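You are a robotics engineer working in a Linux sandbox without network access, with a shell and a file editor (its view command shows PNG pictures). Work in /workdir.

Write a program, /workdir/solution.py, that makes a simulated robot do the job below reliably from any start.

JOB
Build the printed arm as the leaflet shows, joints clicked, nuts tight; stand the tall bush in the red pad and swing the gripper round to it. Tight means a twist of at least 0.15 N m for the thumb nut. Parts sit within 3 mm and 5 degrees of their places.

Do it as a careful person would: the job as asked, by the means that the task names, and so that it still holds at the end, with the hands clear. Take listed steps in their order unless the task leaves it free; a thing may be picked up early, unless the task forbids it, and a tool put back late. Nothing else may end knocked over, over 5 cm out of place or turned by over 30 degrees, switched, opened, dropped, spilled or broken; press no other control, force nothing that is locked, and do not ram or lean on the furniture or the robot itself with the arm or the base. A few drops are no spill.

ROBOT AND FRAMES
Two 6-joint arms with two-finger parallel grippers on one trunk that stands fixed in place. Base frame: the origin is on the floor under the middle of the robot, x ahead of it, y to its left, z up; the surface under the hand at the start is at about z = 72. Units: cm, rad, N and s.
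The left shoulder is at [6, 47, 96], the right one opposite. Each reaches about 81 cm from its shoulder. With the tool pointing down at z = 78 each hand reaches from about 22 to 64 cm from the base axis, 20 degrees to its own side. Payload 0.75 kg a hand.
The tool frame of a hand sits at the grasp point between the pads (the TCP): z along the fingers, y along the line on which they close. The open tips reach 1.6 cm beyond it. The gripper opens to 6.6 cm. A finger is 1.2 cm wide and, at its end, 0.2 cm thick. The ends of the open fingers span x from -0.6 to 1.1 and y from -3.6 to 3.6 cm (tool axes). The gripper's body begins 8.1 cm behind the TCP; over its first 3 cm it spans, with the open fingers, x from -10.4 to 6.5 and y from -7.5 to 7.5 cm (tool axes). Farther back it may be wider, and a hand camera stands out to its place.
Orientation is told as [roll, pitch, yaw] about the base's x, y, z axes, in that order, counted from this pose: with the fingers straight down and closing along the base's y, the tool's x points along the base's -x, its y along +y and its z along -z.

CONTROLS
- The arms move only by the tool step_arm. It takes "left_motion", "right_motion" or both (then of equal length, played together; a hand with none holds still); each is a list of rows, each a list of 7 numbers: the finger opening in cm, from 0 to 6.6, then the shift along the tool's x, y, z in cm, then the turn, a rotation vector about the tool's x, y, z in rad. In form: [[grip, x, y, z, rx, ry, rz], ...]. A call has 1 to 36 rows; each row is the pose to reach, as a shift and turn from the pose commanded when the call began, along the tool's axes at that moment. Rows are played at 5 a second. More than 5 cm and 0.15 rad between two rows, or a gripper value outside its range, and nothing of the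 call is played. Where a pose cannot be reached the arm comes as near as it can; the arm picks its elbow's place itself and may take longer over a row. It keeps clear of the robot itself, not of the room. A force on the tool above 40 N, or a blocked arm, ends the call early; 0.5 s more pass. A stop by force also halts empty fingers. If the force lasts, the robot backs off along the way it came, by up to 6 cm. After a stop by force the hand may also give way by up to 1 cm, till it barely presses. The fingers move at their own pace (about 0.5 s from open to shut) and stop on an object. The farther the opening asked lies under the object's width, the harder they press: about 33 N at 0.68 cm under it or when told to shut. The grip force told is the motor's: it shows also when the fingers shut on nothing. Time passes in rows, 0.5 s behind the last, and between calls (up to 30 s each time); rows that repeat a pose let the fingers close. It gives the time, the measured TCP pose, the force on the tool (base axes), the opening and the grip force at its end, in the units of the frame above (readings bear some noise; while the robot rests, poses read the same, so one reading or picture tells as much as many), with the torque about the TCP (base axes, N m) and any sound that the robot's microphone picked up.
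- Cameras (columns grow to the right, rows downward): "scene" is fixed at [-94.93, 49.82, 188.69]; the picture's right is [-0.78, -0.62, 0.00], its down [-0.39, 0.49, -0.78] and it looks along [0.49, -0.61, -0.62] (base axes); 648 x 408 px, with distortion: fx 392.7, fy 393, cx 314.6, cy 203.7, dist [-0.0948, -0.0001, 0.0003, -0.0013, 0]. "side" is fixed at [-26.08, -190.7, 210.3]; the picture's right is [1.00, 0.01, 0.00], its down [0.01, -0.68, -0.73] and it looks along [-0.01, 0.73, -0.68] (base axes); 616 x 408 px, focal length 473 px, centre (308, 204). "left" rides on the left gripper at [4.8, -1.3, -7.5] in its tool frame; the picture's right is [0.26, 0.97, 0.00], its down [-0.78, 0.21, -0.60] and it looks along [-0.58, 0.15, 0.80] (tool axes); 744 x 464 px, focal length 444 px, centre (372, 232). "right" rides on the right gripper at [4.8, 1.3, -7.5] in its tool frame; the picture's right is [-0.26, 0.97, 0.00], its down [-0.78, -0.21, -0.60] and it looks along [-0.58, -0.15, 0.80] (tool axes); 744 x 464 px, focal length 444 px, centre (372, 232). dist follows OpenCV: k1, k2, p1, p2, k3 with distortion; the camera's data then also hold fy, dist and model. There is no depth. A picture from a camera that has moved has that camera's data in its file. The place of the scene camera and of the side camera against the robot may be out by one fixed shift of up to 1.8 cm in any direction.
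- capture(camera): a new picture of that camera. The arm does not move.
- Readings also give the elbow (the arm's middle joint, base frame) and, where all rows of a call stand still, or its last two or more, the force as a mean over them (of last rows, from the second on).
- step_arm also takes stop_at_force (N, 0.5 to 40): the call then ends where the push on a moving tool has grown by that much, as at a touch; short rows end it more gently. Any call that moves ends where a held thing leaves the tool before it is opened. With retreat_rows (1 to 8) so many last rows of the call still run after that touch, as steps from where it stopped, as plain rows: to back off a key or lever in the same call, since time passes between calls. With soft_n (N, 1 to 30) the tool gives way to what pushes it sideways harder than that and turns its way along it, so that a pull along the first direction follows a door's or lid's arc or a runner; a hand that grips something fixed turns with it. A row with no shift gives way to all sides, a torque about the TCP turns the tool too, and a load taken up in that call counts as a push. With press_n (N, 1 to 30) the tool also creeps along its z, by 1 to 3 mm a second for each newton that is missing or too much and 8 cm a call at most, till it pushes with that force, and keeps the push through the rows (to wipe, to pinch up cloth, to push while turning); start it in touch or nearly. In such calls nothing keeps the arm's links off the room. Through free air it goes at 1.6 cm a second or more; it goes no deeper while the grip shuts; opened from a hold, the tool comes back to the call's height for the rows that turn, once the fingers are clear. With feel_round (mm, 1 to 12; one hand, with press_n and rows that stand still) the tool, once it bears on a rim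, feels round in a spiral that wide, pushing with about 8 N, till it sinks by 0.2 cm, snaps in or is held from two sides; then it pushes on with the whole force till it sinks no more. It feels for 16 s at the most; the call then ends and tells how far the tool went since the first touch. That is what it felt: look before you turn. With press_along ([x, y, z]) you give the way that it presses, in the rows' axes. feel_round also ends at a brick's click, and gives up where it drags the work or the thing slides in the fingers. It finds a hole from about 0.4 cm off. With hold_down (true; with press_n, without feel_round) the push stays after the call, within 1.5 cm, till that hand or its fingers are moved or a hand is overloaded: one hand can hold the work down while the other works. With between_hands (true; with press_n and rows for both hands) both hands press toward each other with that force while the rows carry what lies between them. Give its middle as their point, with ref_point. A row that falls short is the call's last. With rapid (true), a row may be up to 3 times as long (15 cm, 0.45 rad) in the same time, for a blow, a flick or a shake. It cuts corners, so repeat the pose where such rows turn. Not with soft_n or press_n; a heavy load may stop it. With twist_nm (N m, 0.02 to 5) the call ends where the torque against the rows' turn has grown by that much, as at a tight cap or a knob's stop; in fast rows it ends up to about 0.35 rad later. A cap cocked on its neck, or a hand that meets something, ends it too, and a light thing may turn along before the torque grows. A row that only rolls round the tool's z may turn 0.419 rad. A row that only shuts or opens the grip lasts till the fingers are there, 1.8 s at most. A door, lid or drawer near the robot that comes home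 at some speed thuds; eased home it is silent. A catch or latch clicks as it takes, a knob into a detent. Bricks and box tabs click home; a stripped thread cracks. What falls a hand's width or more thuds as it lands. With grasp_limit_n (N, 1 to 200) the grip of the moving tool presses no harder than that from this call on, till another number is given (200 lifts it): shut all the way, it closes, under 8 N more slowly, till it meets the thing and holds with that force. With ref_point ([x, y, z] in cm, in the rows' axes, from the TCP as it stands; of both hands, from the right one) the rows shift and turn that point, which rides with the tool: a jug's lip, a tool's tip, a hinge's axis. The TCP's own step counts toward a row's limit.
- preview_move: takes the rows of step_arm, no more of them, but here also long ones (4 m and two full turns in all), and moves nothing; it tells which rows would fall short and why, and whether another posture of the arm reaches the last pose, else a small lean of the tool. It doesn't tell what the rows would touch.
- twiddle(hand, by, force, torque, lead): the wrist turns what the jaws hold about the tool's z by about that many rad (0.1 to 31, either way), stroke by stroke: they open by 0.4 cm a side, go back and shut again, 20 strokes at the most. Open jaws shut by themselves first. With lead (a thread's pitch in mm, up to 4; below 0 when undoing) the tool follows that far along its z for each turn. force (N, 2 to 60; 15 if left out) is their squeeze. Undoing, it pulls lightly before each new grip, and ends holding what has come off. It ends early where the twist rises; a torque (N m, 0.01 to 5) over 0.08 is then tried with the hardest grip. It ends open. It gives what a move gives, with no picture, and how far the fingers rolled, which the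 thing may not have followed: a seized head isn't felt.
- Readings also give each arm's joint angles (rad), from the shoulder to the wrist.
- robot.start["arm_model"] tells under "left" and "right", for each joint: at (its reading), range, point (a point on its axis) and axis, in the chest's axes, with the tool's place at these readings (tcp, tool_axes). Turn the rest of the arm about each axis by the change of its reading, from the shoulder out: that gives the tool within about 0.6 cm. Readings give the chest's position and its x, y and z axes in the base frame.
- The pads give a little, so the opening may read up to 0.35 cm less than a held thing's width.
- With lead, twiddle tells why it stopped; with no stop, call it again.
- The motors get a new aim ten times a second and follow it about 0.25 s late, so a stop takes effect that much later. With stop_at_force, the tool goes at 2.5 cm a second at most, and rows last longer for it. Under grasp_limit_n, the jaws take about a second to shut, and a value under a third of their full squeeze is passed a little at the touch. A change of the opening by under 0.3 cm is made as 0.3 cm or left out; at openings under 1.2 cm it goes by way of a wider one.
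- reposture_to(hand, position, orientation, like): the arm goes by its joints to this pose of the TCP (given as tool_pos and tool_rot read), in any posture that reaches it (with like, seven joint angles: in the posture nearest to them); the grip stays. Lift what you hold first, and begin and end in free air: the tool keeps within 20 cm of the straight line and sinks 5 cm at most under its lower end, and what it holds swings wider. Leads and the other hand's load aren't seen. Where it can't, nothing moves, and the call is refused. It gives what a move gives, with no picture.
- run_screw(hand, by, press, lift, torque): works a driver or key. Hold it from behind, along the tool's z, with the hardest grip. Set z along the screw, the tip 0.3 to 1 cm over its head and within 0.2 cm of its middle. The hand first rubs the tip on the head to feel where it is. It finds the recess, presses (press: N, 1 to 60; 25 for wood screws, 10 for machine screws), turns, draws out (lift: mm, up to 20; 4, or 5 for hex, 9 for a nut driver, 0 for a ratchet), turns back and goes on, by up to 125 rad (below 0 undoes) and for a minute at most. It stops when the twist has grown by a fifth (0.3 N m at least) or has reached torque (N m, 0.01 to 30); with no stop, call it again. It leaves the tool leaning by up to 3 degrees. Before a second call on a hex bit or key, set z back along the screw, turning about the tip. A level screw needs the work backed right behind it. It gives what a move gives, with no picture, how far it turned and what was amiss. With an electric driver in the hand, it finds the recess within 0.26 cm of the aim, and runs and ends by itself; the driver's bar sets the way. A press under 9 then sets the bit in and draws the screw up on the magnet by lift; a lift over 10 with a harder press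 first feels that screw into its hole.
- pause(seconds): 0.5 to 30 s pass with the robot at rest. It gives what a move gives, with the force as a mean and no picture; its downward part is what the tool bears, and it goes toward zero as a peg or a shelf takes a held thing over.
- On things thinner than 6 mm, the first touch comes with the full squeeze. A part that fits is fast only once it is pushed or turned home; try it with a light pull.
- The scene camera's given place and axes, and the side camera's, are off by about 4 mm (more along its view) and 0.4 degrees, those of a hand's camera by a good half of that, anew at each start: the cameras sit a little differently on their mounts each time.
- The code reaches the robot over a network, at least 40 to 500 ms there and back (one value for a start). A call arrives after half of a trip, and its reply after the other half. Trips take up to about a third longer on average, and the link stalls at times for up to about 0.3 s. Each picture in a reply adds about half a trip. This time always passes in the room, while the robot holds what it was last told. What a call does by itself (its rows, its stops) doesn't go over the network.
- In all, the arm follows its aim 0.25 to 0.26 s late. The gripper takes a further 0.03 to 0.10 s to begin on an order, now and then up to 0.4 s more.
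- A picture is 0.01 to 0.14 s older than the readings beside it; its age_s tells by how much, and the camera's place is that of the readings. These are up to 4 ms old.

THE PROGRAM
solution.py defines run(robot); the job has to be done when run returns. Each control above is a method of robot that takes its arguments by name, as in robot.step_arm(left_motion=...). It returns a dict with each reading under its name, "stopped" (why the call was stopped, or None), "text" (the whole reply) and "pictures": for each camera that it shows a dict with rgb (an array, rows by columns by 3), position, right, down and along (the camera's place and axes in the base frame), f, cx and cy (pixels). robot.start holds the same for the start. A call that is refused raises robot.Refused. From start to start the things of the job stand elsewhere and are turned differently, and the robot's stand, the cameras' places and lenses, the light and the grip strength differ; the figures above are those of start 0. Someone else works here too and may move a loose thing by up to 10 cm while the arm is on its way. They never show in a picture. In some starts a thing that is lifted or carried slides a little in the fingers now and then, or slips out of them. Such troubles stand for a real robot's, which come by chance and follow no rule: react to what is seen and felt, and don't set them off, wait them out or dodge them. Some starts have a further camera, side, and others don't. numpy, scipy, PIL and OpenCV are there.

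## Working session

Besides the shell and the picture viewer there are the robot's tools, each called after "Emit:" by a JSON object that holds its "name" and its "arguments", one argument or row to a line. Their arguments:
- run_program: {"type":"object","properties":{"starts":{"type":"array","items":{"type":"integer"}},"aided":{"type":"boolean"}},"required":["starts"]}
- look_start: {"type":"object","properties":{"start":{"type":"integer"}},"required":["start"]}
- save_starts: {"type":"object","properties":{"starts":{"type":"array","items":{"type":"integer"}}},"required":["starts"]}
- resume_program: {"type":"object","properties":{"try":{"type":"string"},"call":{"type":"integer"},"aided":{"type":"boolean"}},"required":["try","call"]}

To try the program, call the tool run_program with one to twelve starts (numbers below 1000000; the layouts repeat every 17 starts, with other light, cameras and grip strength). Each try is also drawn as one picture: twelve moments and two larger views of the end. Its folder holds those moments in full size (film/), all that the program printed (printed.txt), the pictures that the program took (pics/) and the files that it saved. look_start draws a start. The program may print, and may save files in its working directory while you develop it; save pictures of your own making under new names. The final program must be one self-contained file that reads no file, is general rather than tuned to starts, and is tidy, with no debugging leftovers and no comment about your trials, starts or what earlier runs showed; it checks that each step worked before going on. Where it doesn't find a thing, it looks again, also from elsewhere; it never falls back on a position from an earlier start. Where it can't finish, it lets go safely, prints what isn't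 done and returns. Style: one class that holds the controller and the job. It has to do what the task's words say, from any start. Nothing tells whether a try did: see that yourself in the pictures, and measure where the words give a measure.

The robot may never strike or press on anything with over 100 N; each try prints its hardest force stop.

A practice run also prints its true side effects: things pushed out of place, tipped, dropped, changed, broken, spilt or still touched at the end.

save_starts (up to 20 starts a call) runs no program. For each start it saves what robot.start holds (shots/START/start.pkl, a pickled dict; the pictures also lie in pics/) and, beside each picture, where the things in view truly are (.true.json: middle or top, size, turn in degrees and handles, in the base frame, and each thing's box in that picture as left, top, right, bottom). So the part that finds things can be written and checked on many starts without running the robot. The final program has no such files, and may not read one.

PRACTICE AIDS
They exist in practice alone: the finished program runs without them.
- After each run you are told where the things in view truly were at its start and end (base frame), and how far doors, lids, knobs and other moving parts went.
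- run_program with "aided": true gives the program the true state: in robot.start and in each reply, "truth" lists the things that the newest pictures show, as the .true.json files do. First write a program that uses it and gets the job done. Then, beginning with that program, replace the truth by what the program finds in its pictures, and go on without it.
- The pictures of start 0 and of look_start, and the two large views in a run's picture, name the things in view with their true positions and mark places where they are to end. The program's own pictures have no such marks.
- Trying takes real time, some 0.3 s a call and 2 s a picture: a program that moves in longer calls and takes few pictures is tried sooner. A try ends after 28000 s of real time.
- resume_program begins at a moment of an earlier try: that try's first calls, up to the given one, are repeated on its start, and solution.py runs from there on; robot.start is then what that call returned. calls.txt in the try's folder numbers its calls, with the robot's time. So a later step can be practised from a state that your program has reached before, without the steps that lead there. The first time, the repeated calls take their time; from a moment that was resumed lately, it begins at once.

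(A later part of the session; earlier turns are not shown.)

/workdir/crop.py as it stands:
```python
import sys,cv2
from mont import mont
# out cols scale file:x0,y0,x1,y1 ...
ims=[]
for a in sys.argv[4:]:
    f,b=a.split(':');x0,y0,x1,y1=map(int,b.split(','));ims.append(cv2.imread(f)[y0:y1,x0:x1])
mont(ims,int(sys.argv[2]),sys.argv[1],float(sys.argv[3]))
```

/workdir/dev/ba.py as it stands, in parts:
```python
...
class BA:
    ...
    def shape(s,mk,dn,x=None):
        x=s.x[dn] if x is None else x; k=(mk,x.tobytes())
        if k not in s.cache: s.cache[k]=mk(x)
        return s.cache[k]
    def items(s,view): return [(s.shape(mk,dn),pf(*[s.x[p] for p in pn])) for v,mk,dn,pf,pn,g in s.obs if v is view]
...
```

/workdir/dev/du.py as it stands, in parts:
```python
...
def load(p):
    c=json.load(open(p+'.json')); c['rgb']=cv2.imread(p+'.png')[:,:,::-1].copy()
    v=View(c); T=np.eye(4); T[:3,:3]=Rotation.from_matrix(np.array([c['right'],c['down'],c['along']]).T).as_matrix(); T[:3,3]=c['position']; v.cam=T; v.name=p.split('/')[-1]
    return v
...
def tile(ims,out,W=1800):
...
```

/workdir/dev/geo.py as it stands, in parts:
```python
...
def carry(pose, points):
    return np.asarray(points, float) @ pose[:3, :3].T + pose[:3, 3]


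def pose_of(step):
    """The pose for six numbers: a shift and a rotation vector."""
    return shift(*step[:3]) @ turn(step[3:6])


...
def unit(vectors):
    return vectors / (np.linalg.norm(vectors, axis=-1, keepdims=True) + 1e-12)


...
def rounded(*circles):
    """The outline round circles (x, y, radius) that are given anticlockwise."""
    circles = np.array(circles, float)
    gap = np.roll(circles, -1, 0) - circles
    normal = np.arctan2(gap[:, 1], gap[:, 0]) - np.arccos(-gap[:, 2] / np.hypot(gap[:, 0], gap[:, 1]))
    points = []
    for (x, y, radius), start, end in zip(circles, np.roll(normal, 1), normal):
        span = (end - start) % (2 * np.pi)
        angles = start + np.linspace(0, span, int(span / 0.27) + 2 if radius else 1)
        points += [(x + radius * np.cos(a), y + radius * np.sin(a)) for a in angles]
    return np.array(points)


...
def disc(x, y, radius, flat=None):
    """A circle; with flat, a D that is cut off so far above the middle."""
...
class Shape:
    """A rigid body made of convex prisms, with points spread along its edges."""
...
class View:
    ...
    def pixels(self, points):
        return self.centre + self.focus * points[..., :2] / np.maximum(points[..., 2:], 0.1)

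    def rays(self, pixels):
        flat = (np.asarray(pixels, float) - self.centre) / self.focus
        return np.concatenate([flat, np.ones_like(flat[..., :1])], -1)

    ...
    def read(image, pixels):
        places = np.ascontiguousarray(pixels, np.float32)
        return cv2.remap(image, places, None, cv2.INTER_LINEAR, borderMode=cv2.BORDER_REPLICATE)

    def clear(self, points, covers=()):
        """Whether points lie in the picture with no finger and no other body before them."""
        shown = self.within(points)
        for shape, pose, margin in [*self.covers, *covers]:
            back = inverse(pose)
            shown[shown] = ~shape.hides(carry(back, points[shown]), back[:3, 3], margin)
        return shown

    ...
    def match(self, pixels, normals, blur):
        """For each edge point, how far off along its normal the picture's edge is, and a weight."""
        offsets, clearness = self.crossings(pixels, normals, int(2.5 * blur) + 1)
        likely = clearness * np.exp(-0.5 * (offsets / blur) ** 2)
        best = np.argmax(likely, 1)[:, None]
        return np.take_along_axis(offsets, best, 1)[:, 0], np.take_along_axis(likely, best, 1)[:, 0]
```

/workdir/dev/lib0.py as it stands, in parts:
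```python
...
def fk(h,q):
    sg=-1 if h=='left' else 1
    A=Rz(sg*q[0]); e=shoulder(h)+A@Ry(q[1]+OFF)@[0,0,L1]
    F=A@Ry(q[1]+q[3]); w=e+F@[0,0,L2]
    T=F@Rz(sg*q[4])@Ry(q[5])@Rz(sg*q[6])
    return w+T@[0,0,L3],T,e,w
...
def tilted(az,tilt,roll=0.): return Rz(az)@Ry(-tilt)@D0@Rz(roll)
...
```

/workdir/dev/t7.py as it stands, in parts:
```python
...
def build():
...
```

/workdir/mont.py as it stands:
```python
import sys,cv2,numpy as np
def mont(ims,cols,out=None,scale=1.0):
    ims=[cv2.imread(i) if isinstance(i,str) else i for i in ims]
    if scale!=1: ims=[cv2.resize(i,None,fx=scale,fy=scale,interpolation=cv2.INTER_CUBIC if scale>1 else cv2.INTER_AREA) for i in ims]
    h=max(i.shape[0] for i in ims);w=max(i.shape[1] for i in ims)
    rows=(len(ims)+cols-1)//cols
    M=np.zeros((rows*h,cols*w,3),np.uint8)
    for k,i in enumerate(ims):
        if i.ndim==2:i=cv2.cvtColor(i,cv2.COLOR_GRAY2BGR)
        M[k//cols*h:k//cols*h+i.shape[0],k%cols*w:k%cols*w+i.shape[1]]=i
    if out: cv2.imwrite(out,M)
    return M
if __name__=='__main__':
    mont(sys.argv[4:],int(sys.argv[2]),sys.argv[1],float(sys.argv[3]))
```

View /workdir/v/a.png

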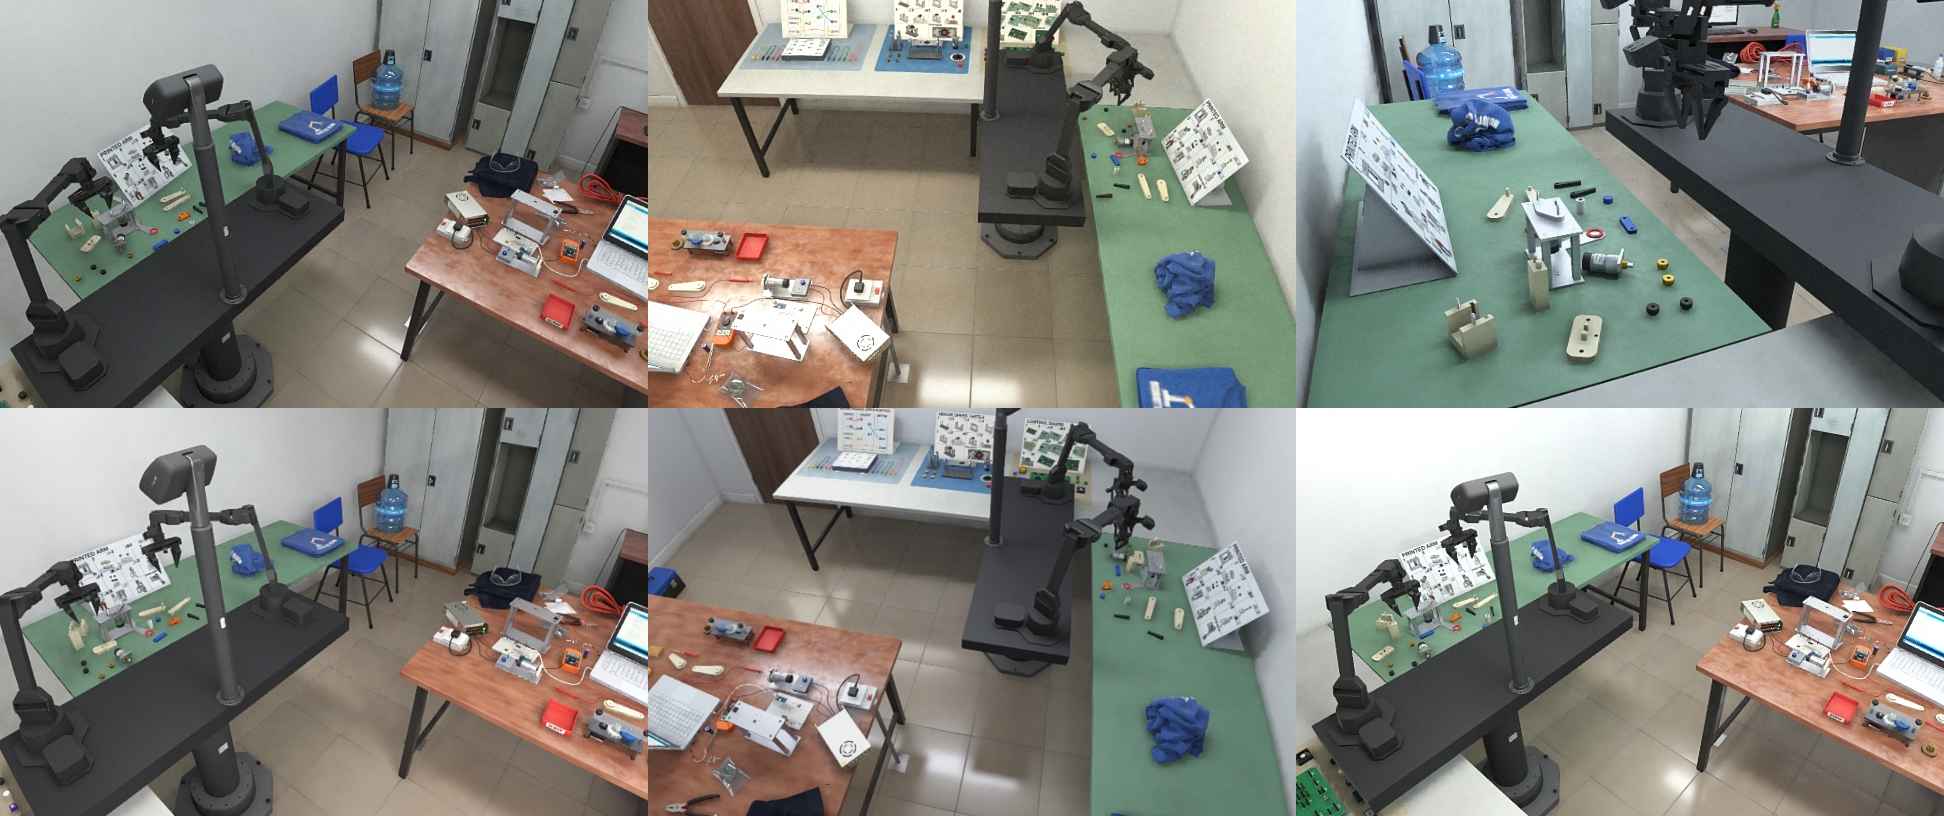

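```bash
cd /workdir/dev && cat > t12.py <<'E'
from t7 import *
x=pickle.load(open('ba3.pkl','rb'))
DIM['nut']=P(r=1.08,t=1.4,hr=.32,z=.4,br=.8)
m.nut=lambda d:Shape([(disc(0,0,d.r),d.z,d.t),(disc(0,0,d.br),0,d.z)],[(disc(0,0,d.hr),d.t,1)])
ba,V=build();ba.x.update(x)
np.set_printoptions(precision=2,suppress=True,linewidth=200)
S={}
for v,mk,dn,pf,pn,g in ba.obs:
    if dn=='motor' and int(v.name[:3])>55: continue
    if not hasattr(v,'lc'):
        f=v.smooth+4;lc=np.log(f[...,[0,2]]/f[...,1:2]);gr=(lc[...,0]<-.12)&(lc[...,0]>-.4)&(lc[...,1]<-.05)&(lc[...,1]>-.3)&(f[...,1]>60)
        v.lc=np.dstack([lc-np.median(lc[gr],0),np.log(f.max(2)/np.median(f[...,1][gr]))]);S.setdefault('table',[]).append(v.lc[gr][::500])
    sh=ba.shape(mk,dn);T=pf(*[ba.x[p] for p in pn]);c=sh.corners[1 if dn=='bracket' else 2 if dn=='motor' else 0];c=carry(T,(c+c.mean(0))/2)
    c=c[v.clear(c,[(a,t,.1) for a,t in ba.items(v) if a is not sh])];p=v.pixels(c).astype(int)
    S.setdefault(dn+(pn[1] if dn=='nut' else ''),[]).append(v.lc[p[:,1],p[:,0]])
for k,a in S.items():
    a=np.concatenate(a);print(k,*np.percentile(a,[5,50,95],axis=0).T)
def ground(v,px,z):
    T=v.cam@pose_of(ba.x[v.name]);d=T[:3,:3]@v.rays(px);return T[:3,3]+d*(z-T[2,3])/d[2]
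def tri(obs):
    A=np.zeros((3,3));b=np.zeros(3)
    for k,px in obs:
        v=V[k];T=v.cam@pose_of(ba.x[v.name]);d=unit(T[:3,:3]@v.rays(px));M=np.eye(3)-np.outer(d,d);A+=M;b+=M@T[:3,3]
    return np.linalg.solve(A,b)
print('leaf bottom-left',ground(V['015r'],[292,293],72),ground(V['110l'],[238,173],72),'strut',ground(V['015r'],[362,383],72),ground(V['110l'],[438,243],72),ground(V['107l'],[300,228],72))
print('bottom right',ground(V['078l'],[338,277],72),ground(V['078l'],[463,174],72))
print('top-left',tri([('073l',[400,457]),('075l',[219,462])]))
E
python t12.py | tail -22; cd ..; python crop.py v/a.png 3 0.85 runs/005_start0/pics/073_left.png:0,0,744,464 runs/005_start0/pics/078_left.png:0,0,744,464 runs/005_start0/pics/110_left.png:0,0,744,464 runs/005_start0/pics/030_right.png:0,0,744,464 runs/005_start0/pics/037_right.png:0,0,744,464 runs/005_start0/pics/000_right.png:0,0,744,464
```

```text
 -1.76447979  0.24912292  0.95347871]
table [-0.02 -0.    0.06] [-0.02 -0.    0.04] [-0.4  -0.    0.23]
foot [0.24 0.28 0.29] [-0.03  0.02  0.03] [-0.2   0.36  0.64]
clamp [-0.35 -0.21 -0.13] [0.67 0.71 0.73] [-0.38  0.25  0.38]
bush [0.13 0.22 0.24] [0.1  0.17 0.19] [-0.91  0.12  0.63]
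column [0.24 0.26 0.27] [-0.04 -0.01  0.  ] [-0.21  0.01  0.25]
bracket [0.23 0.25 0.27] [-0.04 -0.02 -0.  ] [-0.25  0.06  0.35]
upper [0.24 0.27 0.29] [-0.03  0.02  0.03] [-0.14  0.33  0.56]
fore [0.24 0.27 0.29] [-0.03  0.02  0.03] [0.01 0.41 0.65]
cap [-0.36 -0.24 -0.1 ] [0.62 0.7  0.74] [-0.54  0.19  0.42]
body [0.72 0.81 0.89] [-0.79 -0.58 -0.38] [-0.71  0.29  0.61]
finger [0.06 0.22 0.24] [0.07 0.18 0.2 ] [-1.67 -0.83 -0.49]
nuto12 [0.27 0.43 0.51] [-1.25 -0.93 -0.56] [-1.03 -0.35  0.01]
nuto13 [0.24 0.42 0.5 ] [-1.24 -0.97 -0.42] [-0.8  -0.34  0.23]
nuto14 [0.03 0.19 0.25] [0.03 0.15 0.21] [-1.9  -1.27 -0.84]
nuto15 [0.03 0.19 0.25] [0.03 0.15 0.21] [-1.87 -1.19 -0.51]
stand [0.2  0.23 0.24] [0.18 0.19 0.21] [0.02 0.14 0.26]
hub [0.21 0.23 0.24] [0.17 0.19 0.21] [-0.09  0.18  0.26]
motor [-0.03  0.22  0.27] [0.02 0.17 0.2 ] [-0.67  0.09  0.55]
leaf bottom-left [ 63.7  -10.72  72.  ] [ 63.39 -11.38  72.  ] strut [81.91 -6.91 72.  ] [81.73 -7.17 72.  ] [81.83 -7.15 72.  ]
bottom right [ 69.83 -48.69  72.  ] [ 66.39 -13.34  72.  ]
top-left [70.68 -6.01 95.64]
```

View /workdir/v/a.png

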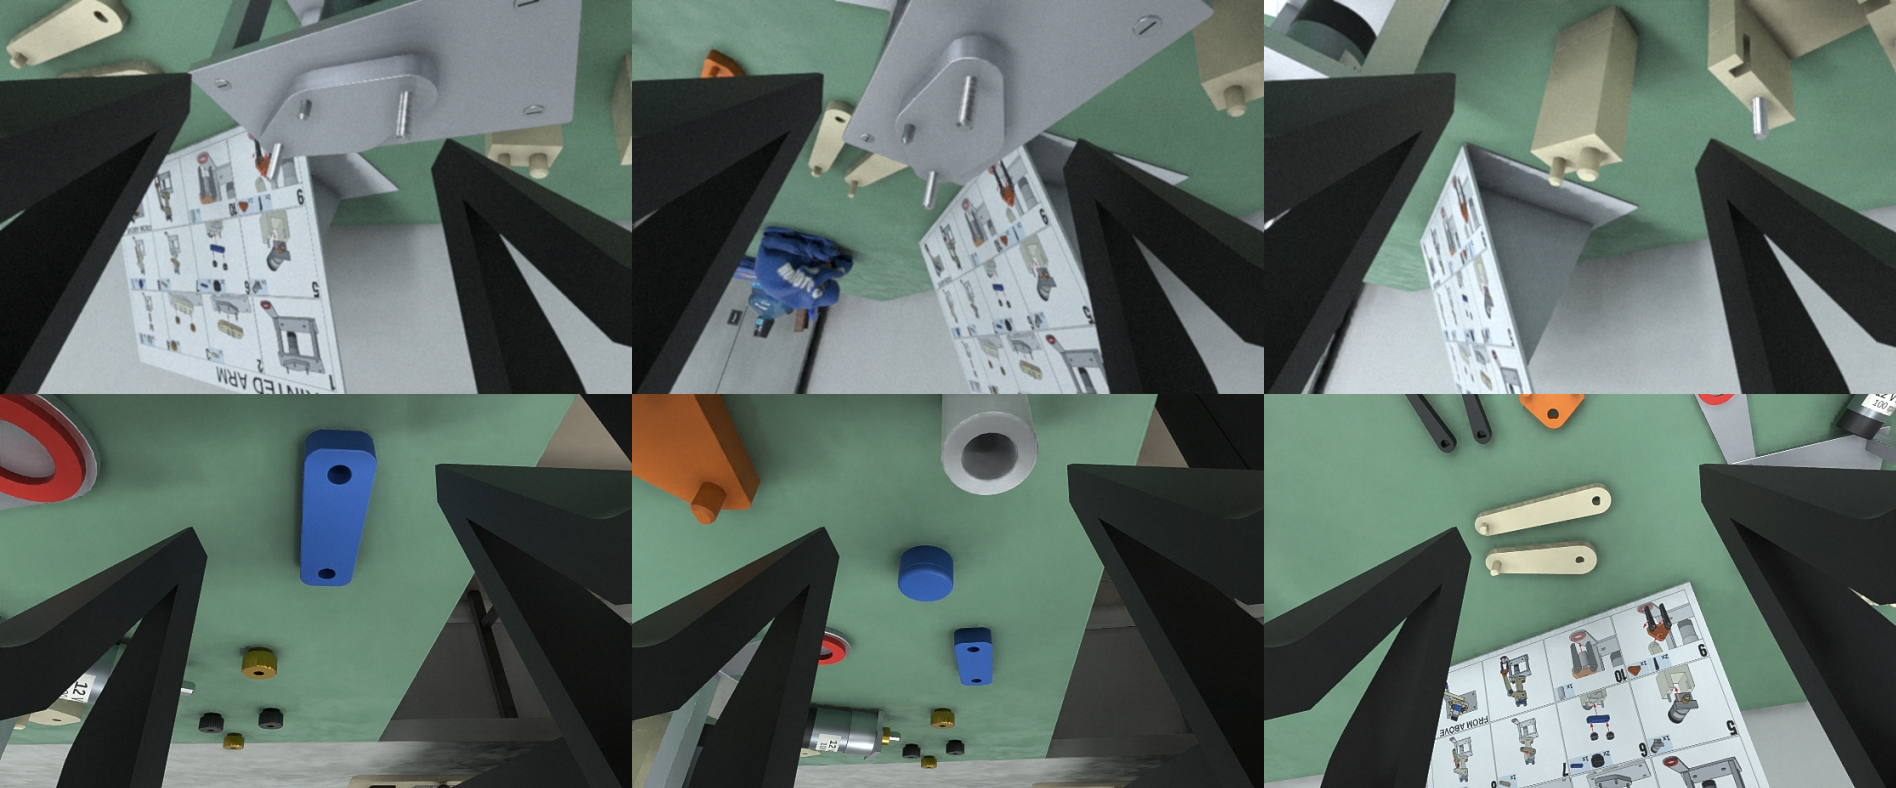

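```bash
mkdir -p /workdir/src && cd /workdir/src && cat > p1.py <<'E'
"""Build the printed arm, stand the bush in the red pad and swing the gripper round to it.

Units are cm, rad and N. A pose is a 4x4 matrix; a twist is a shift and a turn, six numbers.
One Kalman filter holds the poses of all things and the errors of both arms. It is fed by
matching the edges of solid models in the pictures of the two hand cameras.
"""
from functools import lru_cache
from itertools import product
from types import SimpleNamespace as Record

import cv2
import numpy as np
from numpy.linalg import norm
from scipy.spatial import ConvexHull
from scipy.spatial.transform import Rotation

X, Y, Z = np.eye(3)
HERE = np.eye(4)
PI = np.pi
TABLE = 72.0
OPEN = 6.6
OTHER = {"left": "right", "right": "left"}


# ------------------------------------------------------------------ rigid motions

def turn(vector):
    pose = np.eye(4)
    pose[:3, :3] = cv2.Rodrigues(np.asarray(vector, float))[0]
    return pose


def shift(x=0.0, y=0.0, z=0.0):
    pose = np.eye(4)
    pose[:3, 3] = x, y, z
    return pose


def frame(x, y, z, origin):
    pose = shift(*origin)
    pose[:3, :3] = Rotation.from_matrix(np.array([x, y, z]).T).as_matrix()
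    return pose


def inverse(pose):
    return np.linalg.inv(pose)


def carry(pose, points):
    """Points moved by one pose, or by each of a stack of poses."""
    origin = pose[..., None, :3, 3] if pose.ndim > 2 else pose[:3, 3]
    return np.asarray(points, float) @ np.swapaxes(pose[..., :3, :3], -1, -2) + origin


def pose_of(twist):
    return shift(*twist[:3]) @ turn(twist[3:])


def twist_of(pose):
    return np.r_[pose[:3, 3], Rotation.from_matrix(pose[:3, :3]).as_rotvec()]


def adjoint(pose):
    """The matrix that takes a twist in a pose's own axes to the frame that the pose counts from."""
    axes = pose[:3, :3]
    return np.block([[axes, np.cross(pose[:3, 3], axes.T).T], [np.zeros((3, 3)), axes]])


def blend(first, last, share):
    return first @ pose_of(share * twist_of(inverse(first) @ last))


def bearing(vector):
    return np.arctan2(vector[1], vector[0])


def wrap(angle):
    return (angle + PI) % (2 * PI) - PI


def unit(vectors):
    return vectors / (norm(vectors, axis=-1, keepdims=True) + 1e-12)


def thin(items, most):
    """At most so many of the items, evenly picked."""
    return items if len(items) <= most else items[np.linspace(0, len(items) - 1, most).astype(int)]


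# ------------------------------------------------------------------ solids

def rounded(*circles):
    """The outline round circles (x, y, radius) that are given anticlockwise."""
    circles = np.array(circles, float)
    gap = np.roll(circles, -1, 0) - circles
    normal = np.arctan2(gap[:, 1], gap[:, 0]) - np.arccos(-gap[:, 2] / np.hypot(gap[:, 0], gap[:, 1]))
    points = []
    for (x, y, radius), start, end in zip(circles, np.roll(normal, 1), normal):
        span = (end - start) % (2 * PI)
        angles = start + np.linspace(0, span, int(span / 0.27) + 2 if radius else 1)
        points += [(x + radius * np.cos(a), y + radius * np.sin(a)) for a in angles]
    return np.array(points)


def box(x0, x1, y0, y1, r=0.0):
    return rounded((x1 - r, y0 + r, r), (x1 - r, y1 - r, r), (x0 + r, y1 - r, r), (x0 + r, y0 + r, r))


def disc(x, y, radius, flat=None):
    """A circle; with flat, a D that is cut off so far above its middle."""
    if flat is None:
        angles = np.arange(20) * PI / 10
    else:
        cut = np.arccos(flat / radius)
        angles = PI / 2 + np.linspace(cut, 2 * PI - cut, 16)
    return np.c_[x + radius * np.cos(angles), y + radius * np.sin(angles)]


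def block(xs, ys, zs):
    return list(product(xs, ys, zs))


def spread(start, end, spacing):
    count = max(1, round(norm(end - start) / spacing))
    return start + (np.arange(count)[:, None] + 0.5) / count * (end - start)


def edge(start, end, first, second, smooth=False, pose=HERE):
    """Rows along an edge: point, direction, the normals of its two faces, and whether it is smooth."""
    start, end = carry(pose, [start, end])
    points = spread(start, end, 0.17)
    rest = np.r_[unit(end - start), pose[:3, :3] @ first, pose[:3, :3] @ second, smooth]
    return np.c_[points, np.tile(rest, (len(points), 1))]


def sides(outline, level):
    """The start, end and outward normal of each side of an outline that lies at a level."""
    ring = np.c_[outline, np.full(len(outline), level)]
    ahead = np.roll(ring, -1, 0)
    return ring, ahead, np.cross(unit(ahead - ring), Z)


def solid(prisms=(), holes=(), plain=(), hulls=(), marks=()):
    """A rigid body of convex pieces.

    prisms are (outline, bottom, top[, pose]); their edges are looked for in pictures, and so are
    the rims of holes (outline, level, side) and the marks (start, end, normal). plain prisms and
    hulls (lists of corners) only take up room.
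    """
    pieces, edges = [np.array(corners, float) for corners in hulls], [np.zeros((0, 13))]
    for number, (outline, bottom, top, *pose) in enumerate([*prisms, *plain]):
        pose = pose[0] if pose else HERE
        (low, low_next, normals), (high, high_next, _) = sides(outline, bottom), sides(outline, top)
        pieces.append(carry(pose, np.r_[low, high]))
        for i, normal in enumerate(normals if number < len(prisms) else ()):
            edges += [edge(low[i], low_next[i], -Z, normal, False, pose),
                      edge(high[i], high_next[i], Z, normal, False, pose),
                      edge(low[i], high[i], normals[i - 1], normal, normals[i - 1] @ normal > 0.9, pose)]
    planes, skin = [], []
    for corners in pieces:
        hull = ConvexHull(corners)
        planes.append(hull.equations[np.unique(hull.equations.round(4) + 0.0, axis=0, return_index=True)[1]])
        pairs = {tuple(sorted(pair)) for a, b, c in hull.simplices for pair in ((a, b), (b, c), (a, c))}
        skin += [corners] + [spread(corners[a], corners[b], 0.3) for a, b in sorted(pairs)]
    corners, skin = np.concatenate(pieces), np.concatenate(skin)
    centre = (corners.min(0) + corners.max(0)) / 2
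    radius = norm(corners - centre, axis=1).max()
    grid = np.floor(skin / np.clip(radius / 12, 0.3, 1.0))
    body = Record(pieces=pieces, corners=corners, centre=centre, radius=radius, planes=np.concatenate(planes),
                  starts=np.cumsum([0] + [len(p) for p in planes[:-1]]),
                  skin=skin[np.unique(grid, axis=0, return_index=True)[1]])
    edges = np.concatenate(edges)
    rims = [edge(a, b, side * Z, side * Z) for outline, level, side in holes for a, b, _ in zip(*sides(outline, level))]
    lines = [edge(a, b, normal, normal) for a, b, normal in marks]
    body.edges = np.concatenate([edges[real_edges(body, edges)], *rims, *lines])
    return body


def real_edges(body, edges):
    """False for the seams between pieces and for edges that are buried."""
    point, first, second = edges[:, :3], 0.03 * edges[:, 6:9], 0.03 * edges[:, 9:12]
    square = (np.abs(np.sum(first * second, 1)) < 2e-4)[:, None]
    steps = first - second * square, second - first * square, first + second
    a, b, c = (distance(body, point + step) < -1e-3 for step in steps)
    return ~(a | b) | (c & (a != b))


def distance(body, points):
    """A lower bound of each point's distance from a body; below zero inside it."""
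    heights = points @ body.planes[:, :3].T + body.planes[:, 3]
    return np.maximum.reduceat(heights, body.starts, axis=-1).min(-1)


def gaps(first, poses, second, enough):
    """The room between two bodies for a stack of poses of the first in the second's frame."""
    room = np.full(len(poses), float(enough))
    for body, other, placed in ((first, second, poses), (second, first, inverse(poses))):
        near = np.flatnonzero(distance(other, carry(placed, [body.centre])[:, 0]) < body.radius + enough)
        points = carry(placed[near], body.skin)
        low, high = other.corners.min(0) - enough, other.corners.max(0) + enough
        which, index = np.nonzero(np.all((points > low) & (points < high), -1))
        np.minimum.at(room, near[which], distance(other, points[which, index]))
    return room


def hides(body, points, eye, margin=0.0):
    """Whether a body stands between the eye and each point; all count in the body's frame."""
    hidden = np.zeros(len(points), bool)
    sight = unit(points - eye)
    near = np.flatnonzero(norm(np.cross(sight, body.centre - eye), axis=1) < body.radius + margin)
    height = points[near] @ body.planes[:, :3].T + body.planes[:, 3] - margin
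    rise = body.planes[:, :3] @ eye + body.planes[:, 3] - margin - height
    crossing = -height / np.where(np.abs(rise) < 1e-9, 1e-9, rise)
    enter = np.maximum.reduceat(np.where(rise < 0, crossing, -np.inf), body.starts, axis=1)
    leave = np.minimum.reduceat(np.where(rise >= 0, crossing, np.inf), body.starts, axis=1)
    least = 0.06 / norm(eye - points[near], axis=1, keepdims=True)
    hidden[near] = np.any(np.maximum(enter, least) < np.minimum(leave, 1), 1)
    return hidden


def outline_from(body, eye, most):
    """The edge rows of a body that show from a point in its frame."""
    edges = body.edges
    sight = unit(eye - edges[:, :3])
    first, second = np.sum(sight * edges[:, 6:9], 1) > 0, np.sum(sight * edges[:, 9:12], 1) > 0
    facing = np.where(edges[:, 12] > 0, first != second, first | second)
    edges = thin(edges[facing & (np.abs(np.sum(sight * edges[:, 3:6], 1)) < 0.95)], most)
    return edges[~hides(body, edges[:, :3] + 0.008 * (edges[:, 6:9] + edges[:, 9:12]), eye)]


# ------------------------------------------------------------------ pictures

HUES = {"table": (0, 0), "cream": (0.26, 0), "grey": (0.22, 0.18), "blue": (-0.22, 0.7),
        "orange": (0.8, -0.58), "brass": (0.42, -0.95), "red": (1.3, 0.15), "olive": (0.1, -0.7)}


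def view_of(picture):
    """A picture made ready for matching: its edges, and its colours judged against the table's."""
    smooth = cv2.GaussianBlur(np.asarray(picture["rgb"], np.float32), (0, 0), 0.9)
    gx, gy = (cv2.Scharr(smooth, cv2.CV_32F, *order, scale=1 / 32) for order in ((1, 0), (0, 1)))
    tensor = np.dstack([np.einsum("ijk,ijk->ij", a, b) for a, b in ((gx, gx), (gx, gy), (gy, gy))])
    return Record(smooth=smooth, tensor=tensor, field=None, colours=None, focus=picture["f"],
                  grain=max(0.6, float(np.sqrt(np.median(tensor[::3, ::3, 0] + tensor[::3, ::3, 2])))),
                  centre=np.array([picture["cx"], picture["cy"]]) - 0.5, size=np.array(smooth.shape[1::-1]),
                  told=frame(picture["right"], picture["down"], picture["along"], picture["position"]))


def colours_of(view):
    """A mask for each colour that the parts have."""
    if view.colours is None:
        light = view.smooth + 4
        hue = np.log(light[..., ::2] / light[..., 1:2])
        green = np.all(np.abs(hue - [-0.25, -0.17]) < [0.14, 0.14], -1) & (light[..., 1] > 50)
        enough = green.sum() > 3000
        hue -= np.median(hue[green], 0) if enough else np.float32([-0.23, -0.16])
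        level = np.median(light[..., 1][green]) if enough else 135
        nearest = np.argmin([(hue[..., 0] - a) ** 2 + (hue[..., 1] - b) ** 2 for a, b in HUES.values()], 0)
        masks = {name: nearest == number for number, name in enumerate(HUES)}
        dull = masks["table"] | masks["grey"] | masks["cream"]
        masks["black"] = (masks["grey"] & (light[..., 1] < 0.7 * level)) | (dull & (light[..., 1] < 0.3 * level))
        masks["cream"] |= light[..., 0] > 240
        masks["brass"] |= masks["olive"]
        masks["metal"] = masks["grey"] | masks["black"] | masks["brass"] | (light[..., 0] > 240)
        masks["grey"] = (masks["grey"] & (light[..., 1] > 0.35 * level)) | (light[..., 2] > 240)
        view.colours = masks
    return view.colours


def project(view, points):
    """The pixels of points that are given in the camera's frame."""
    return view.centre + view.focus * points[..., :2] / np.maximum(points[..., 2:], 0.1)


def within(view, pixels, border=3):
    return np.all((pixels > border) & (pixels < view.size - 1 - border), -1)


def sample(view, image, pixels, *layer):
    column, row = np.moveaxis(np.clip(pixels + 0.5, 0, view.size - 1).astype(int), -1, 0)
    return image[(*layer, row, column)]


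def contrast(view, tensor, nx, ny):
    """How steep the picture is across a normal, and how clearly that is an edge (0 to 1)."""
    across = np.maximum(tensor[..., 0] * nx * nx + 2 * tensor[..., 1] * nx * ny + tensor[..., 2] * ny * ny, 0)
    along = np.maximum(tensor[..., 0] + tensor[..., 2] - across, 0)
    strength = np.maximum(np.sqrt(across) - 1.5 * np.sqrt(along) - 1.2 * view.grain, 0)
    return np.sqrt(across), strength / (strength + 3 * view.grain + 2)


def nearness(view, pixels, normals):
    """For each pixel, whether an edge with about that normal runs close by (0 to 1)."""
    if view.field is None:
        layers = [contrast(view, view.tensor, float(np.cos(a)), float(np.sin(a)))[1] for a in np.arange(8) * PI / 8]
        view.field = np.array([cv2.GaussianBlur(cv2.dilate(a, np.ones((3, 3))), (0, 0), 1.5) for a in layers])
    layer = np.round(np.arctan2(normals[..., 1], normals[..., 0]) * 8 / PI).astype(int) % 8
    return sample(view, view.field, pixels, layer)


def match(view, pixels, normals, blur):
    """For each edge point, how far off along its normal the picture's edge is, and a weight."""
    steps = np.arange(-int(2.5 * blur) - 2, int(2.5 * blur) + 3.0)
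    places = (pixels[:, None] + steps[:, None] * normals[:, None]).astype(np.float32)
    tensor = cv2.remap(view.tensor, places, None, cv2.INTER_LINEAR, borderMode=cv2.BORDER_REPLICATE)
    steep, clear = contrast(view, tensor, normals[:, :1], normals[:, 1:])
    before, here, after = steep[:, :-2], steep[:, 1:-1], steep[:, 2:]
    peak = (here >= before) & (here > after)
    offsets = steps[1:-1] + peak * 0.5 * (before - after) / np.minimum(before - 2 * here + after, -1e-6)
    likely = peak * clear[:, 1:-1] * np.exp(-0.5 * (offsets / blur) ** 2)
    best = np.argmax(likely, 1)[:, None]
    return np.take_along_axis(offsets, best, 1)[:, 0], np.take_along_axis(likely, best, 1)[:, 0]


def edge_terms(view, pose, edges):
    """Pixels and normals of the edges of a body at a pose in the camera's frame, and how far
    each would move along its normal for a twist of the body in its own axes."""
    points = carry(pose, edges[:, :3])
    plane = np.cross(points, edges[:, 3:6] @ pose[:3, :3].T)
    plane /= norm(plane[:, :2], axis=1, keepdims=True) + 1e-9
    pull = (plane * view.focus / np.maximum(points[:, 2:], 1)) @ pose[:3, :3]
    return project(view, points), plane[:, :2], np.c_[pull, np.cross(edges[:, :3], pull)]


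def evidence(view, pose, edges, blur):
    """What a picture says of a twist of a body: information, pull, and how well the edges fit."""
    pixels, normals, rates = edge_terms(view, pose, edges)
    offsets, weights = match(view, pixels, normals, blur)
    weighted = rates.T * weights * 2 / (blur ** 2 * (1 + len(edges) / 60))
    middle = carry(pose, edges[:, :3].mean(0))
    axes = adjoint(inverse(pose) @ shift(*middle))
    floor = axes * np.square([0.01, 0.01, 0.003 * middle[2], 0.004, 0.004, 0.002]) @ axes.T
    damping = inverse(np.eye(6) + weighted @ rates @ floor)
    return damping @ weighted @ rates, damping @ weighted @ offsets, weights.mean()


def best_twist(view, pose, edges, doubt):
    """Searches the three ways in which a body's outline is most in doubt; gives a twist and its merit."""
    pixels, normals, rates = edge_terms(view, pose, thin(edges, 90))
    values, vectors = np.linalg.eigh(doubt)
    root = vectors * np.sqrt(np.maximum(values, 0))
    _, sizes, ways = np.linalg.svd(rates @ root / np.sqrt(len(rates)), full_matrices=False)
    counts = np.minimum(np.ceil(3 * sizes[:3] / 1.8), [40, 30, 5]).astype(int)
    grid = np.array(np.meshgrid(*[np.linspace(-3, 3, 2 * n + 1) for n in counts])).reshape(3, -1).T
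    grid = grid[norm(grid, axis=1) < 3.3]
    points = thin(edges, 90)[:, :3]
    flows = np.array([project(view, carry(pose @ pose_of(0.01 * root @ way), points)) - pixels for way in ways[:3]])
    moved = pixels.astype(np.float32) + np.tensordot(grid.astype(np.float32), 100 * flows.astype(np.float32), 1)
    merit = np.where(within(view, moved), nearness(view, moved, normals), 0.2).mean(1)
    best = np.argmax(merit - 0.008 * np.sum(grid ** 2, 1))
    return root @ ways[:3].T @ grid[best], merit[best]


E
cat > p2.py <<'E'
# ------------------------------------------------------------------ the robot

UPPER_ARM, FOREARM, HAND, ELBOW_SET = 30.594, 30.0, 19.97, 0.1974
TIP = np.array([0.34, 0.0, 1.61])
LOWEST = np.array([-2.9, -1.7, 0.42, -2.95, 0.2, -2.95])
HIGHEST = np.array([2.9, 1.15, 3.0, 2.95, 2.1, 2.95])
JAW_HULLS = [block((-0.15, 0.83), (0, 0.25), [1.61]) + block((-2.25, 2.05), (0.56, 2.72), [-4.3]),
             block((-2.25, 2.3), (0.5, 2.7), [-4.3]) + block((-2.9, 2.8), (0.5, 2.9), (-5.2, -8.1))]
JAW_LINES = [((-0.14, 0, 1.614), (0.83, 0, 1.614)), ((-0.14, 0, 1.614), (-1.784, 0.441, -3)),
             ((0.83, 0.25, 1.614), (1.778, 2.179, -3))]
PLATFORM = solid(hulls=[block((10, 21), (-64, 64), (74, 84))])
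LINK = solid(hulls=[block((-3.2, 3.2), (-3.2, 3.2), (-FOREARM, 3.2))])


def spins(angles, axis):
    poses = np.tile(HERE, (len(angles), 1, 1))
    poses[:, :3, :3] = Rotation.from_rotvec(np.outer(angles, axis)).as_matrix()
    return poses


def chain(shoulder, joints):
    """For a stack of joint angles, the frames behind each of the six joints, and the tool's."""
    q = np.atleast_2d(joints).T
    waist = shift(*shoulder) @ spins(q[0], Z)
    upper = waist @ spins(q[1] + ELBOW_SET, Y)
    elbow = upper @ shift(z=UPPER_ARM) @ spins(q[2] - ELBOW_SET, Y)
    fore = elbow @ shift(z=FOREARM) @ spins(q[3], Z)
    wrist = fore @ spins(q[4], Y)
    hand = wrist @ spins(q[5], Z)
    return waist, upper, elbow, fore, wrist, hand, hand @ shift(z=HAND)


def forward(shoulder, joints):
    return chain(shoulder, joints)[-1][0]


def jacobian(shoulder, joints):
    """The twist in the base frame for a turn of each joint, as columns."""
    frames = [pose[0] for pose in chain(shoulder, joints)]
    axes = [pose[:3, column] for pose, column in zip(frames, (2, 1, 1, 2, 1, 2))]
    return np.array([np.r_[np.cross(pose[:3, 3], axis), axis] for pose, axis in zip(frames, axes)]).T


def backward(shoulder, pose, like=None):
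    """The joint angles for a pose of the tool, with the wrist bent the way it is in like."""
    x, y, z = pose[:3, 3] - HAND * pose[:3, 2] - shoulder
    span = np.clip(norm([x, y, z]), 10, UPPER_ARM + FOREARM - 1e-3)
    lean, waist = np.arctan2(np.hypot(x, y), z), np.arctan2(y, x)
    upper = lean - np.arccos((UPPER_ARM ** 2 + span ** 2 - FOREARM ** 2) / (2 * UPPER_ARM * span))
    fore = lean + np.arccos((FOREARM ** 2 + span ** 2 - UPPER_ARM ** 2) / (2 * FOREARM * span))
    rest = (turn(waist * Z) @ turn(fore * Y))[:3, :3].T @ pose[:3, :3]
    wrist = np.array([bearing(rest[:, 2]), np.arccos(np.clip(rest[2, 2], -1, 1)), np.arctan2(rest[2, 1], -rest[2, 0])])
    if like is not None:
        both = [like[3:] + wrap(angles - like[3:]) for angles in (wrist, wrist * [1, -1, 1] + [PI, 0, PI])]
        wrist = min(both, key=lambda angles: norm(angles - like[3:]))
    return np.r_[waist, upper - ELBOW_SET, fore - upper + ELBOW_SET, wrist]


def slack(joints):
    """How far the nearest joint is from its limit, from full stretch or from a straight wrist."""
    return min(np.min(joints - LOWEST), np.min(HIGHEST - joints))


def pointing(azimuth, tilt, roll=0.0):
    """The tool's axes when it leans from straight down toward an azimuth; unrolled, the camera is below."""
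    return turn(azimuth * Z) @ turn((PI - tilt) * Y) @ turn(roll * Z)


@lru_cache(maxsize=None)
def jaws(opening):
    both = [np.array([1, side, 1]) for side in (1, -1)]
    lines = [(*(np.add(line, Y * opening / 2) * mirror), -Z) for line in JAW_LINES for mirror in both]
    return solid(hulls=[np.add(hull, Y * opening / 2) * mirror for hull in JAW_HULLS for mirror in both], marks=lines)


@lru_cache(maxsize=None)
def palm(hand):
    side = 1.3 if hand == "right" else -1.3
    bracket = [(x, y, z) for x, z in ((-9, -9.4), (-10.6, -11.8), (-6, -15), (-2, -14.6), (-2, -12)) for y in (-3, 3)]
    return solid(hulls=[block((-2.4, 2.4), (-7.5, 7.5), (-10.4, -7.9)), block((-3.2, 3.2), (-3.2, 3.2), (-20, -10)),
                        block((2.4, 6.5), (side - 1.2, side + 1.2), (-9.5, -7.2)), bracket])


# ------------------------------------------------------------------ the things

FRONT = turn(X * PI / 2)
PAD = (7.13, -11.71)


def pegs(level):
    return [(disc(-0.9, 0, 0.5), level, level + 1.13), (disc(1.0, 0, 0.35), level, level + 1.13)]


def link(root, end, x, y, peg):
    return solid([(rounded((0, 0, root), (x, y, end)), 0, 1.2), (disc(x, y, 0.49, 0.31), 1.2, peg)],
                 [(disc(0, 0, 0.525, 0.33), level, side) for level, side in ((1.2, 1), (0, -1))])


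def bracket_walls():
    spans = [((1.9, 3.1), (-2.6, -2.0), 5.4), ((1.9, 3.1), (-1.44, 2.6), 5.4),
             ((2.55, 3.1), (-2.0, -1.44), 5.4), ((1.9, 2.55), (-2.0, -1.44), 3.6)]
    return [(box(*sorted(np.multiply(xs, side)), *ys), 0, top) for xs, ys, top in spans for side in (1, -1)]


def kind(body, colour, count=1, rests=(HERE,), spot=None, round_=False):
    """A sort of thing. It is sought by the colour at its spot, in the ways that it can rest on the table."""
    main = body.pieces[0]
    core = np.concatenate([(piece + piece.mean(0)) / 2 for piece in body.pieces if np.ptp(piece, axis=0).min() > 0.8] or [main])
    spot = spot or (main.mean(0), colour)
    return Record(body=body, colour=colour, count=count, rests=rests, spot=spot, round=round_, core=thin(core, 40))


CORNERS = list(product((-7.5, 4.6), (-2.8, 2.8)))
NUT = solid([(disc(0, 0, 1.07), 0.4, 1.4)], [(disc(0, 0, 0.32), 1.4, 1)], [(disc(0, 0, 0.8), 0, 0.4)])
KINDS = {
    "stand": kind(solid(
        [(box(-9, 6, -3.85, 3.85), -1.53, -1), (box(-9, 6, -3.85, 3.85), -11.95, -11.43),
         (disc(*PAD, 1.9), -11.6, -11.17), (rounded((*PAD, 2.2), (4.67, -3.18, 1.24)), -11.95, -11.6),
         (disc(0, 0, 1.72), -8.9, -4.35)],
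        [(disc(*PAD, 1.165), -11.17, 1)] + [(disc(x, y, 0.41), -0.95, 1) for x, y in CORNERS],
        [(disc(0, 0, 1.85), -4.35, -1.53)] + [(disc(x, y, 0.8), -11.43, -1.53) for x, y in CORNERS]),
        "metal", rests=[shift(z=11.95)], spot=((*PAD, -11.17), "red")),
    "hub": kind(solid(
        [(rounded((3.7, 0, 1), (0, 0, 2.3), (-3.7, 0, 1), (0, -1e-4, 2.3)), -0.82, 0),
         (disc(3.7, 0, 0.25), 0, 2.2), (disc(-3.7, 0, 0.25), 0, 2.2), (disc(0, -1.75, 0.25), 0, 0.97)]), "metal"),
    "leaflet": kind(solid(
        hulls=[block((-18.8, 18.8), (0, 18.7), [0]) + block((-18.8, 18.8), [13], [26.6])],
        marks=[((-18.8, 0, 0), (18.8, 0, 0), -Y)] + [((x, 0, 0), (x, 6.5, 13.3), -Y) for x in (-18.8, 18.8)]),
        "grey", spot=((0, 0, 0), None)),
    "foot": kind(solid(
        [(box(-4.85, 4.85, -2.26, 2.26, 1.3), 0, 1.2), *pegs(1.2)],
        [(hole, level, side) for hole in (disc(3.7, 0, 0.335), disc(-3.7, 0, 0.335), disc(0, -1.75, 0.3))
         for level, side in ((1.2, 1), (0, -1))]), "cream"),
    "column": kind(solid(
        [(box(-1.9, 1.9, -1.2, 1.2), 0, 8), *pegs(8)], [(disc(-0.9, 0, 0.53), 0, -1), (disc(1, 0, 0.38), 0, -1)]), "cream"),
    "bracket": kind(solid(
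        [(box(-1.9, 1.9, -2.6, 2.6), 0, 1.76), *bracket_walls(),
         (disc(2.5, 0.42, 0.25), 5.4, 7.25), (disc(-2.5, 0.42, 0.25), 5.4, 7.25)]), "cream"),
    "motor": kind(solid(
        [(disc(0, 0, 1.85), -2.85, 0, FRONT), (disc(0, 0, 1.72), -6.83, -2.85, FRONT),
         (box(-2.5, 2.5, 0.1, 1.85), 0, 0.5, FRONT), (box(-1.85, 1.85, -1.8, 0.1), 0, 0.5, FRONT),
         (disc(0, 0, 0.79), 0.5, 1.49, FRONT), (disc(0, 0, 0.49, 0.31), 1.49, 2.54, FRONT)]),
        "metal", rests=[shift(z=1.88) @ turn(-0.025 * X)], spot=((0, -1, 0), "brass")),
    "clamp": kind(solid(
        [(box(-3.4, 3.4, -1.09, 1.09, 0.6), 0, 1)],
        [(disc(x, 0, 0.365), level, side) for x in (2.5, -2.5) for level, side in ((1, 1), (0, -1))]), "blue"),
    "brass nut": kind(NUT, "brass", 2, round_=True),
    "black nut": kind(NUT, "black", 2, round_=True),
    "upper arm": kind(link(2.0, 1.4, 9.5, -2, 3.12), "cream"),
    "forearm": kind(link(1.5, 1.2, 2.5, -12.2, 2.2), "cream"),
    "cap": kind(solid([(disc(0, 0, 1.2), 0, 1.32)]), "blue", round_=True),
    "body": kind(solid(
        [(rounded((0, 0, 1.2), (-2.5, -1.4, 0.39), (-2.5, -2.6, 0.39), (2.5, -2.6, 0.39), (2.5, -1.4, 0.39)), 0, 1.2),
         (disc(2.1, -2, 0.39, 0.2), 1.2, 2.22), (disc(-2.1, -2, 0.39, 0.2), 1.2, 2.22)],
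        [(disc(0, 0, 0.525, 0.33), level, side) for level, side in ((1.2, 1), (0, -1))]), "orange"),
    "finger": kind(solid(
        [(rounded((0, 0, 0.79), (-0.2, -6.24, 0.15), (0.2, -6.24, 0.15)), 0, 1.2)],
        [(disc(0, 0, 0.43, 0.235), level, side) for level, side in ((1.2, 1), (0, -1))]), "black", 2),
    "bush": kind(solid([(disc(0, 0, 1.055), 0, 3.58)], [(disc(0, 0, 0.615), 3.58, 1)]), "grey", round_=True),
}
KINDS["leaflet"].core = np.array([(x, 0.49 * z, z) for x in np.linspace(-18, 18, 9) for z in (0.7, 6)])
HUB_START = turn(0.262 * Z)


E
cat > ../dev/t13.py <<'E'
import time;t=time.time()
exec(open('/workdir/src/p1.py').read()+open('/workdir/src/p2.py').read())
print(time.time()-t)
for n,k in KINDS.items(): print(n,len(k.body.edges),len(k.body.planes),len(k.body.skin),len(k.core))
for b in (jaws(6.6),palm('left'),LINK,PLATFORM): print(len(b.edges),len(b.planes),len(b.skin))
q=np.array([-.7,.3,1.4,.4,.8,-.5]);S=np.array([6,47,96.]);print(backward(S,forward(S,q)),backward(S,forward(S,q),q*[1,1,1,-5,-1,-5]))
import lib0;print(lib0.fk('left',[.7,.3,0,1.4,-.4,.8,.5])[:2],forward(S,q),pointing(.3,.5,.2)[:3,:3]-lib0.tilted(.3,.5,.2))
E
cd ../dev; python t13.py
```

```text
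0.5030121803283691
stand 2331 194 622 40
hub 1168 96 420 40
leaflet 395 5 448 18
foot 984 74 477 40
column 732 50 275 40
bracket 1260 98 553 24
motor 1539 96 785 40
clamp 452 30 323 40
brass nut 220 44 175 40
black nut 220 44 175 40
upper arm 797 47 361 40
forearm 744 46 230 40
cap 240 22 210 40
body 721 67 437 40
finger 436 30 288 40
bush 520 22 328 40
130 30 364
0 25 501
0 6 336
0 6 1109
[-0.7  0.3  1.4  0.4  0.8 -0.5] [-0.7         0.3         1.4        -2.74159265 -0.8         2.64159265]
(array([ 52.76524984,  14.90403346, 104.14405577]), array([[-0.68246655,  0.34702991,  0.64328038],
       [ 0.30878803,  0.93459461, -0.17658673],
       [-0.66248725,  0.07812274, -0.74498824]])) [[-6.82466551e-01  3.47029907e-01  6.43280383e-01  5.27652498e+01]
 [ 3.08788028e-01  9.34594608e-01 -1.76586730e-01  1.49040335e+01]
 [-6.62487253e-01  7.81227446e-02 -7.44988239e-01  1.04144056e+02]
 [ 0.00000000e+00  0.00000000e+00  0.00000000e+00  1.00000000e+00]] [[ 0.00000000e+00 -2.77555756e-17  1.11022302e-16]
 [ 6.93889390e-17  1.11022302e-16  2.77555756e-17]
 [-1.11022302e-16  2.77555756e-17 -1.11022302e-16]]
```

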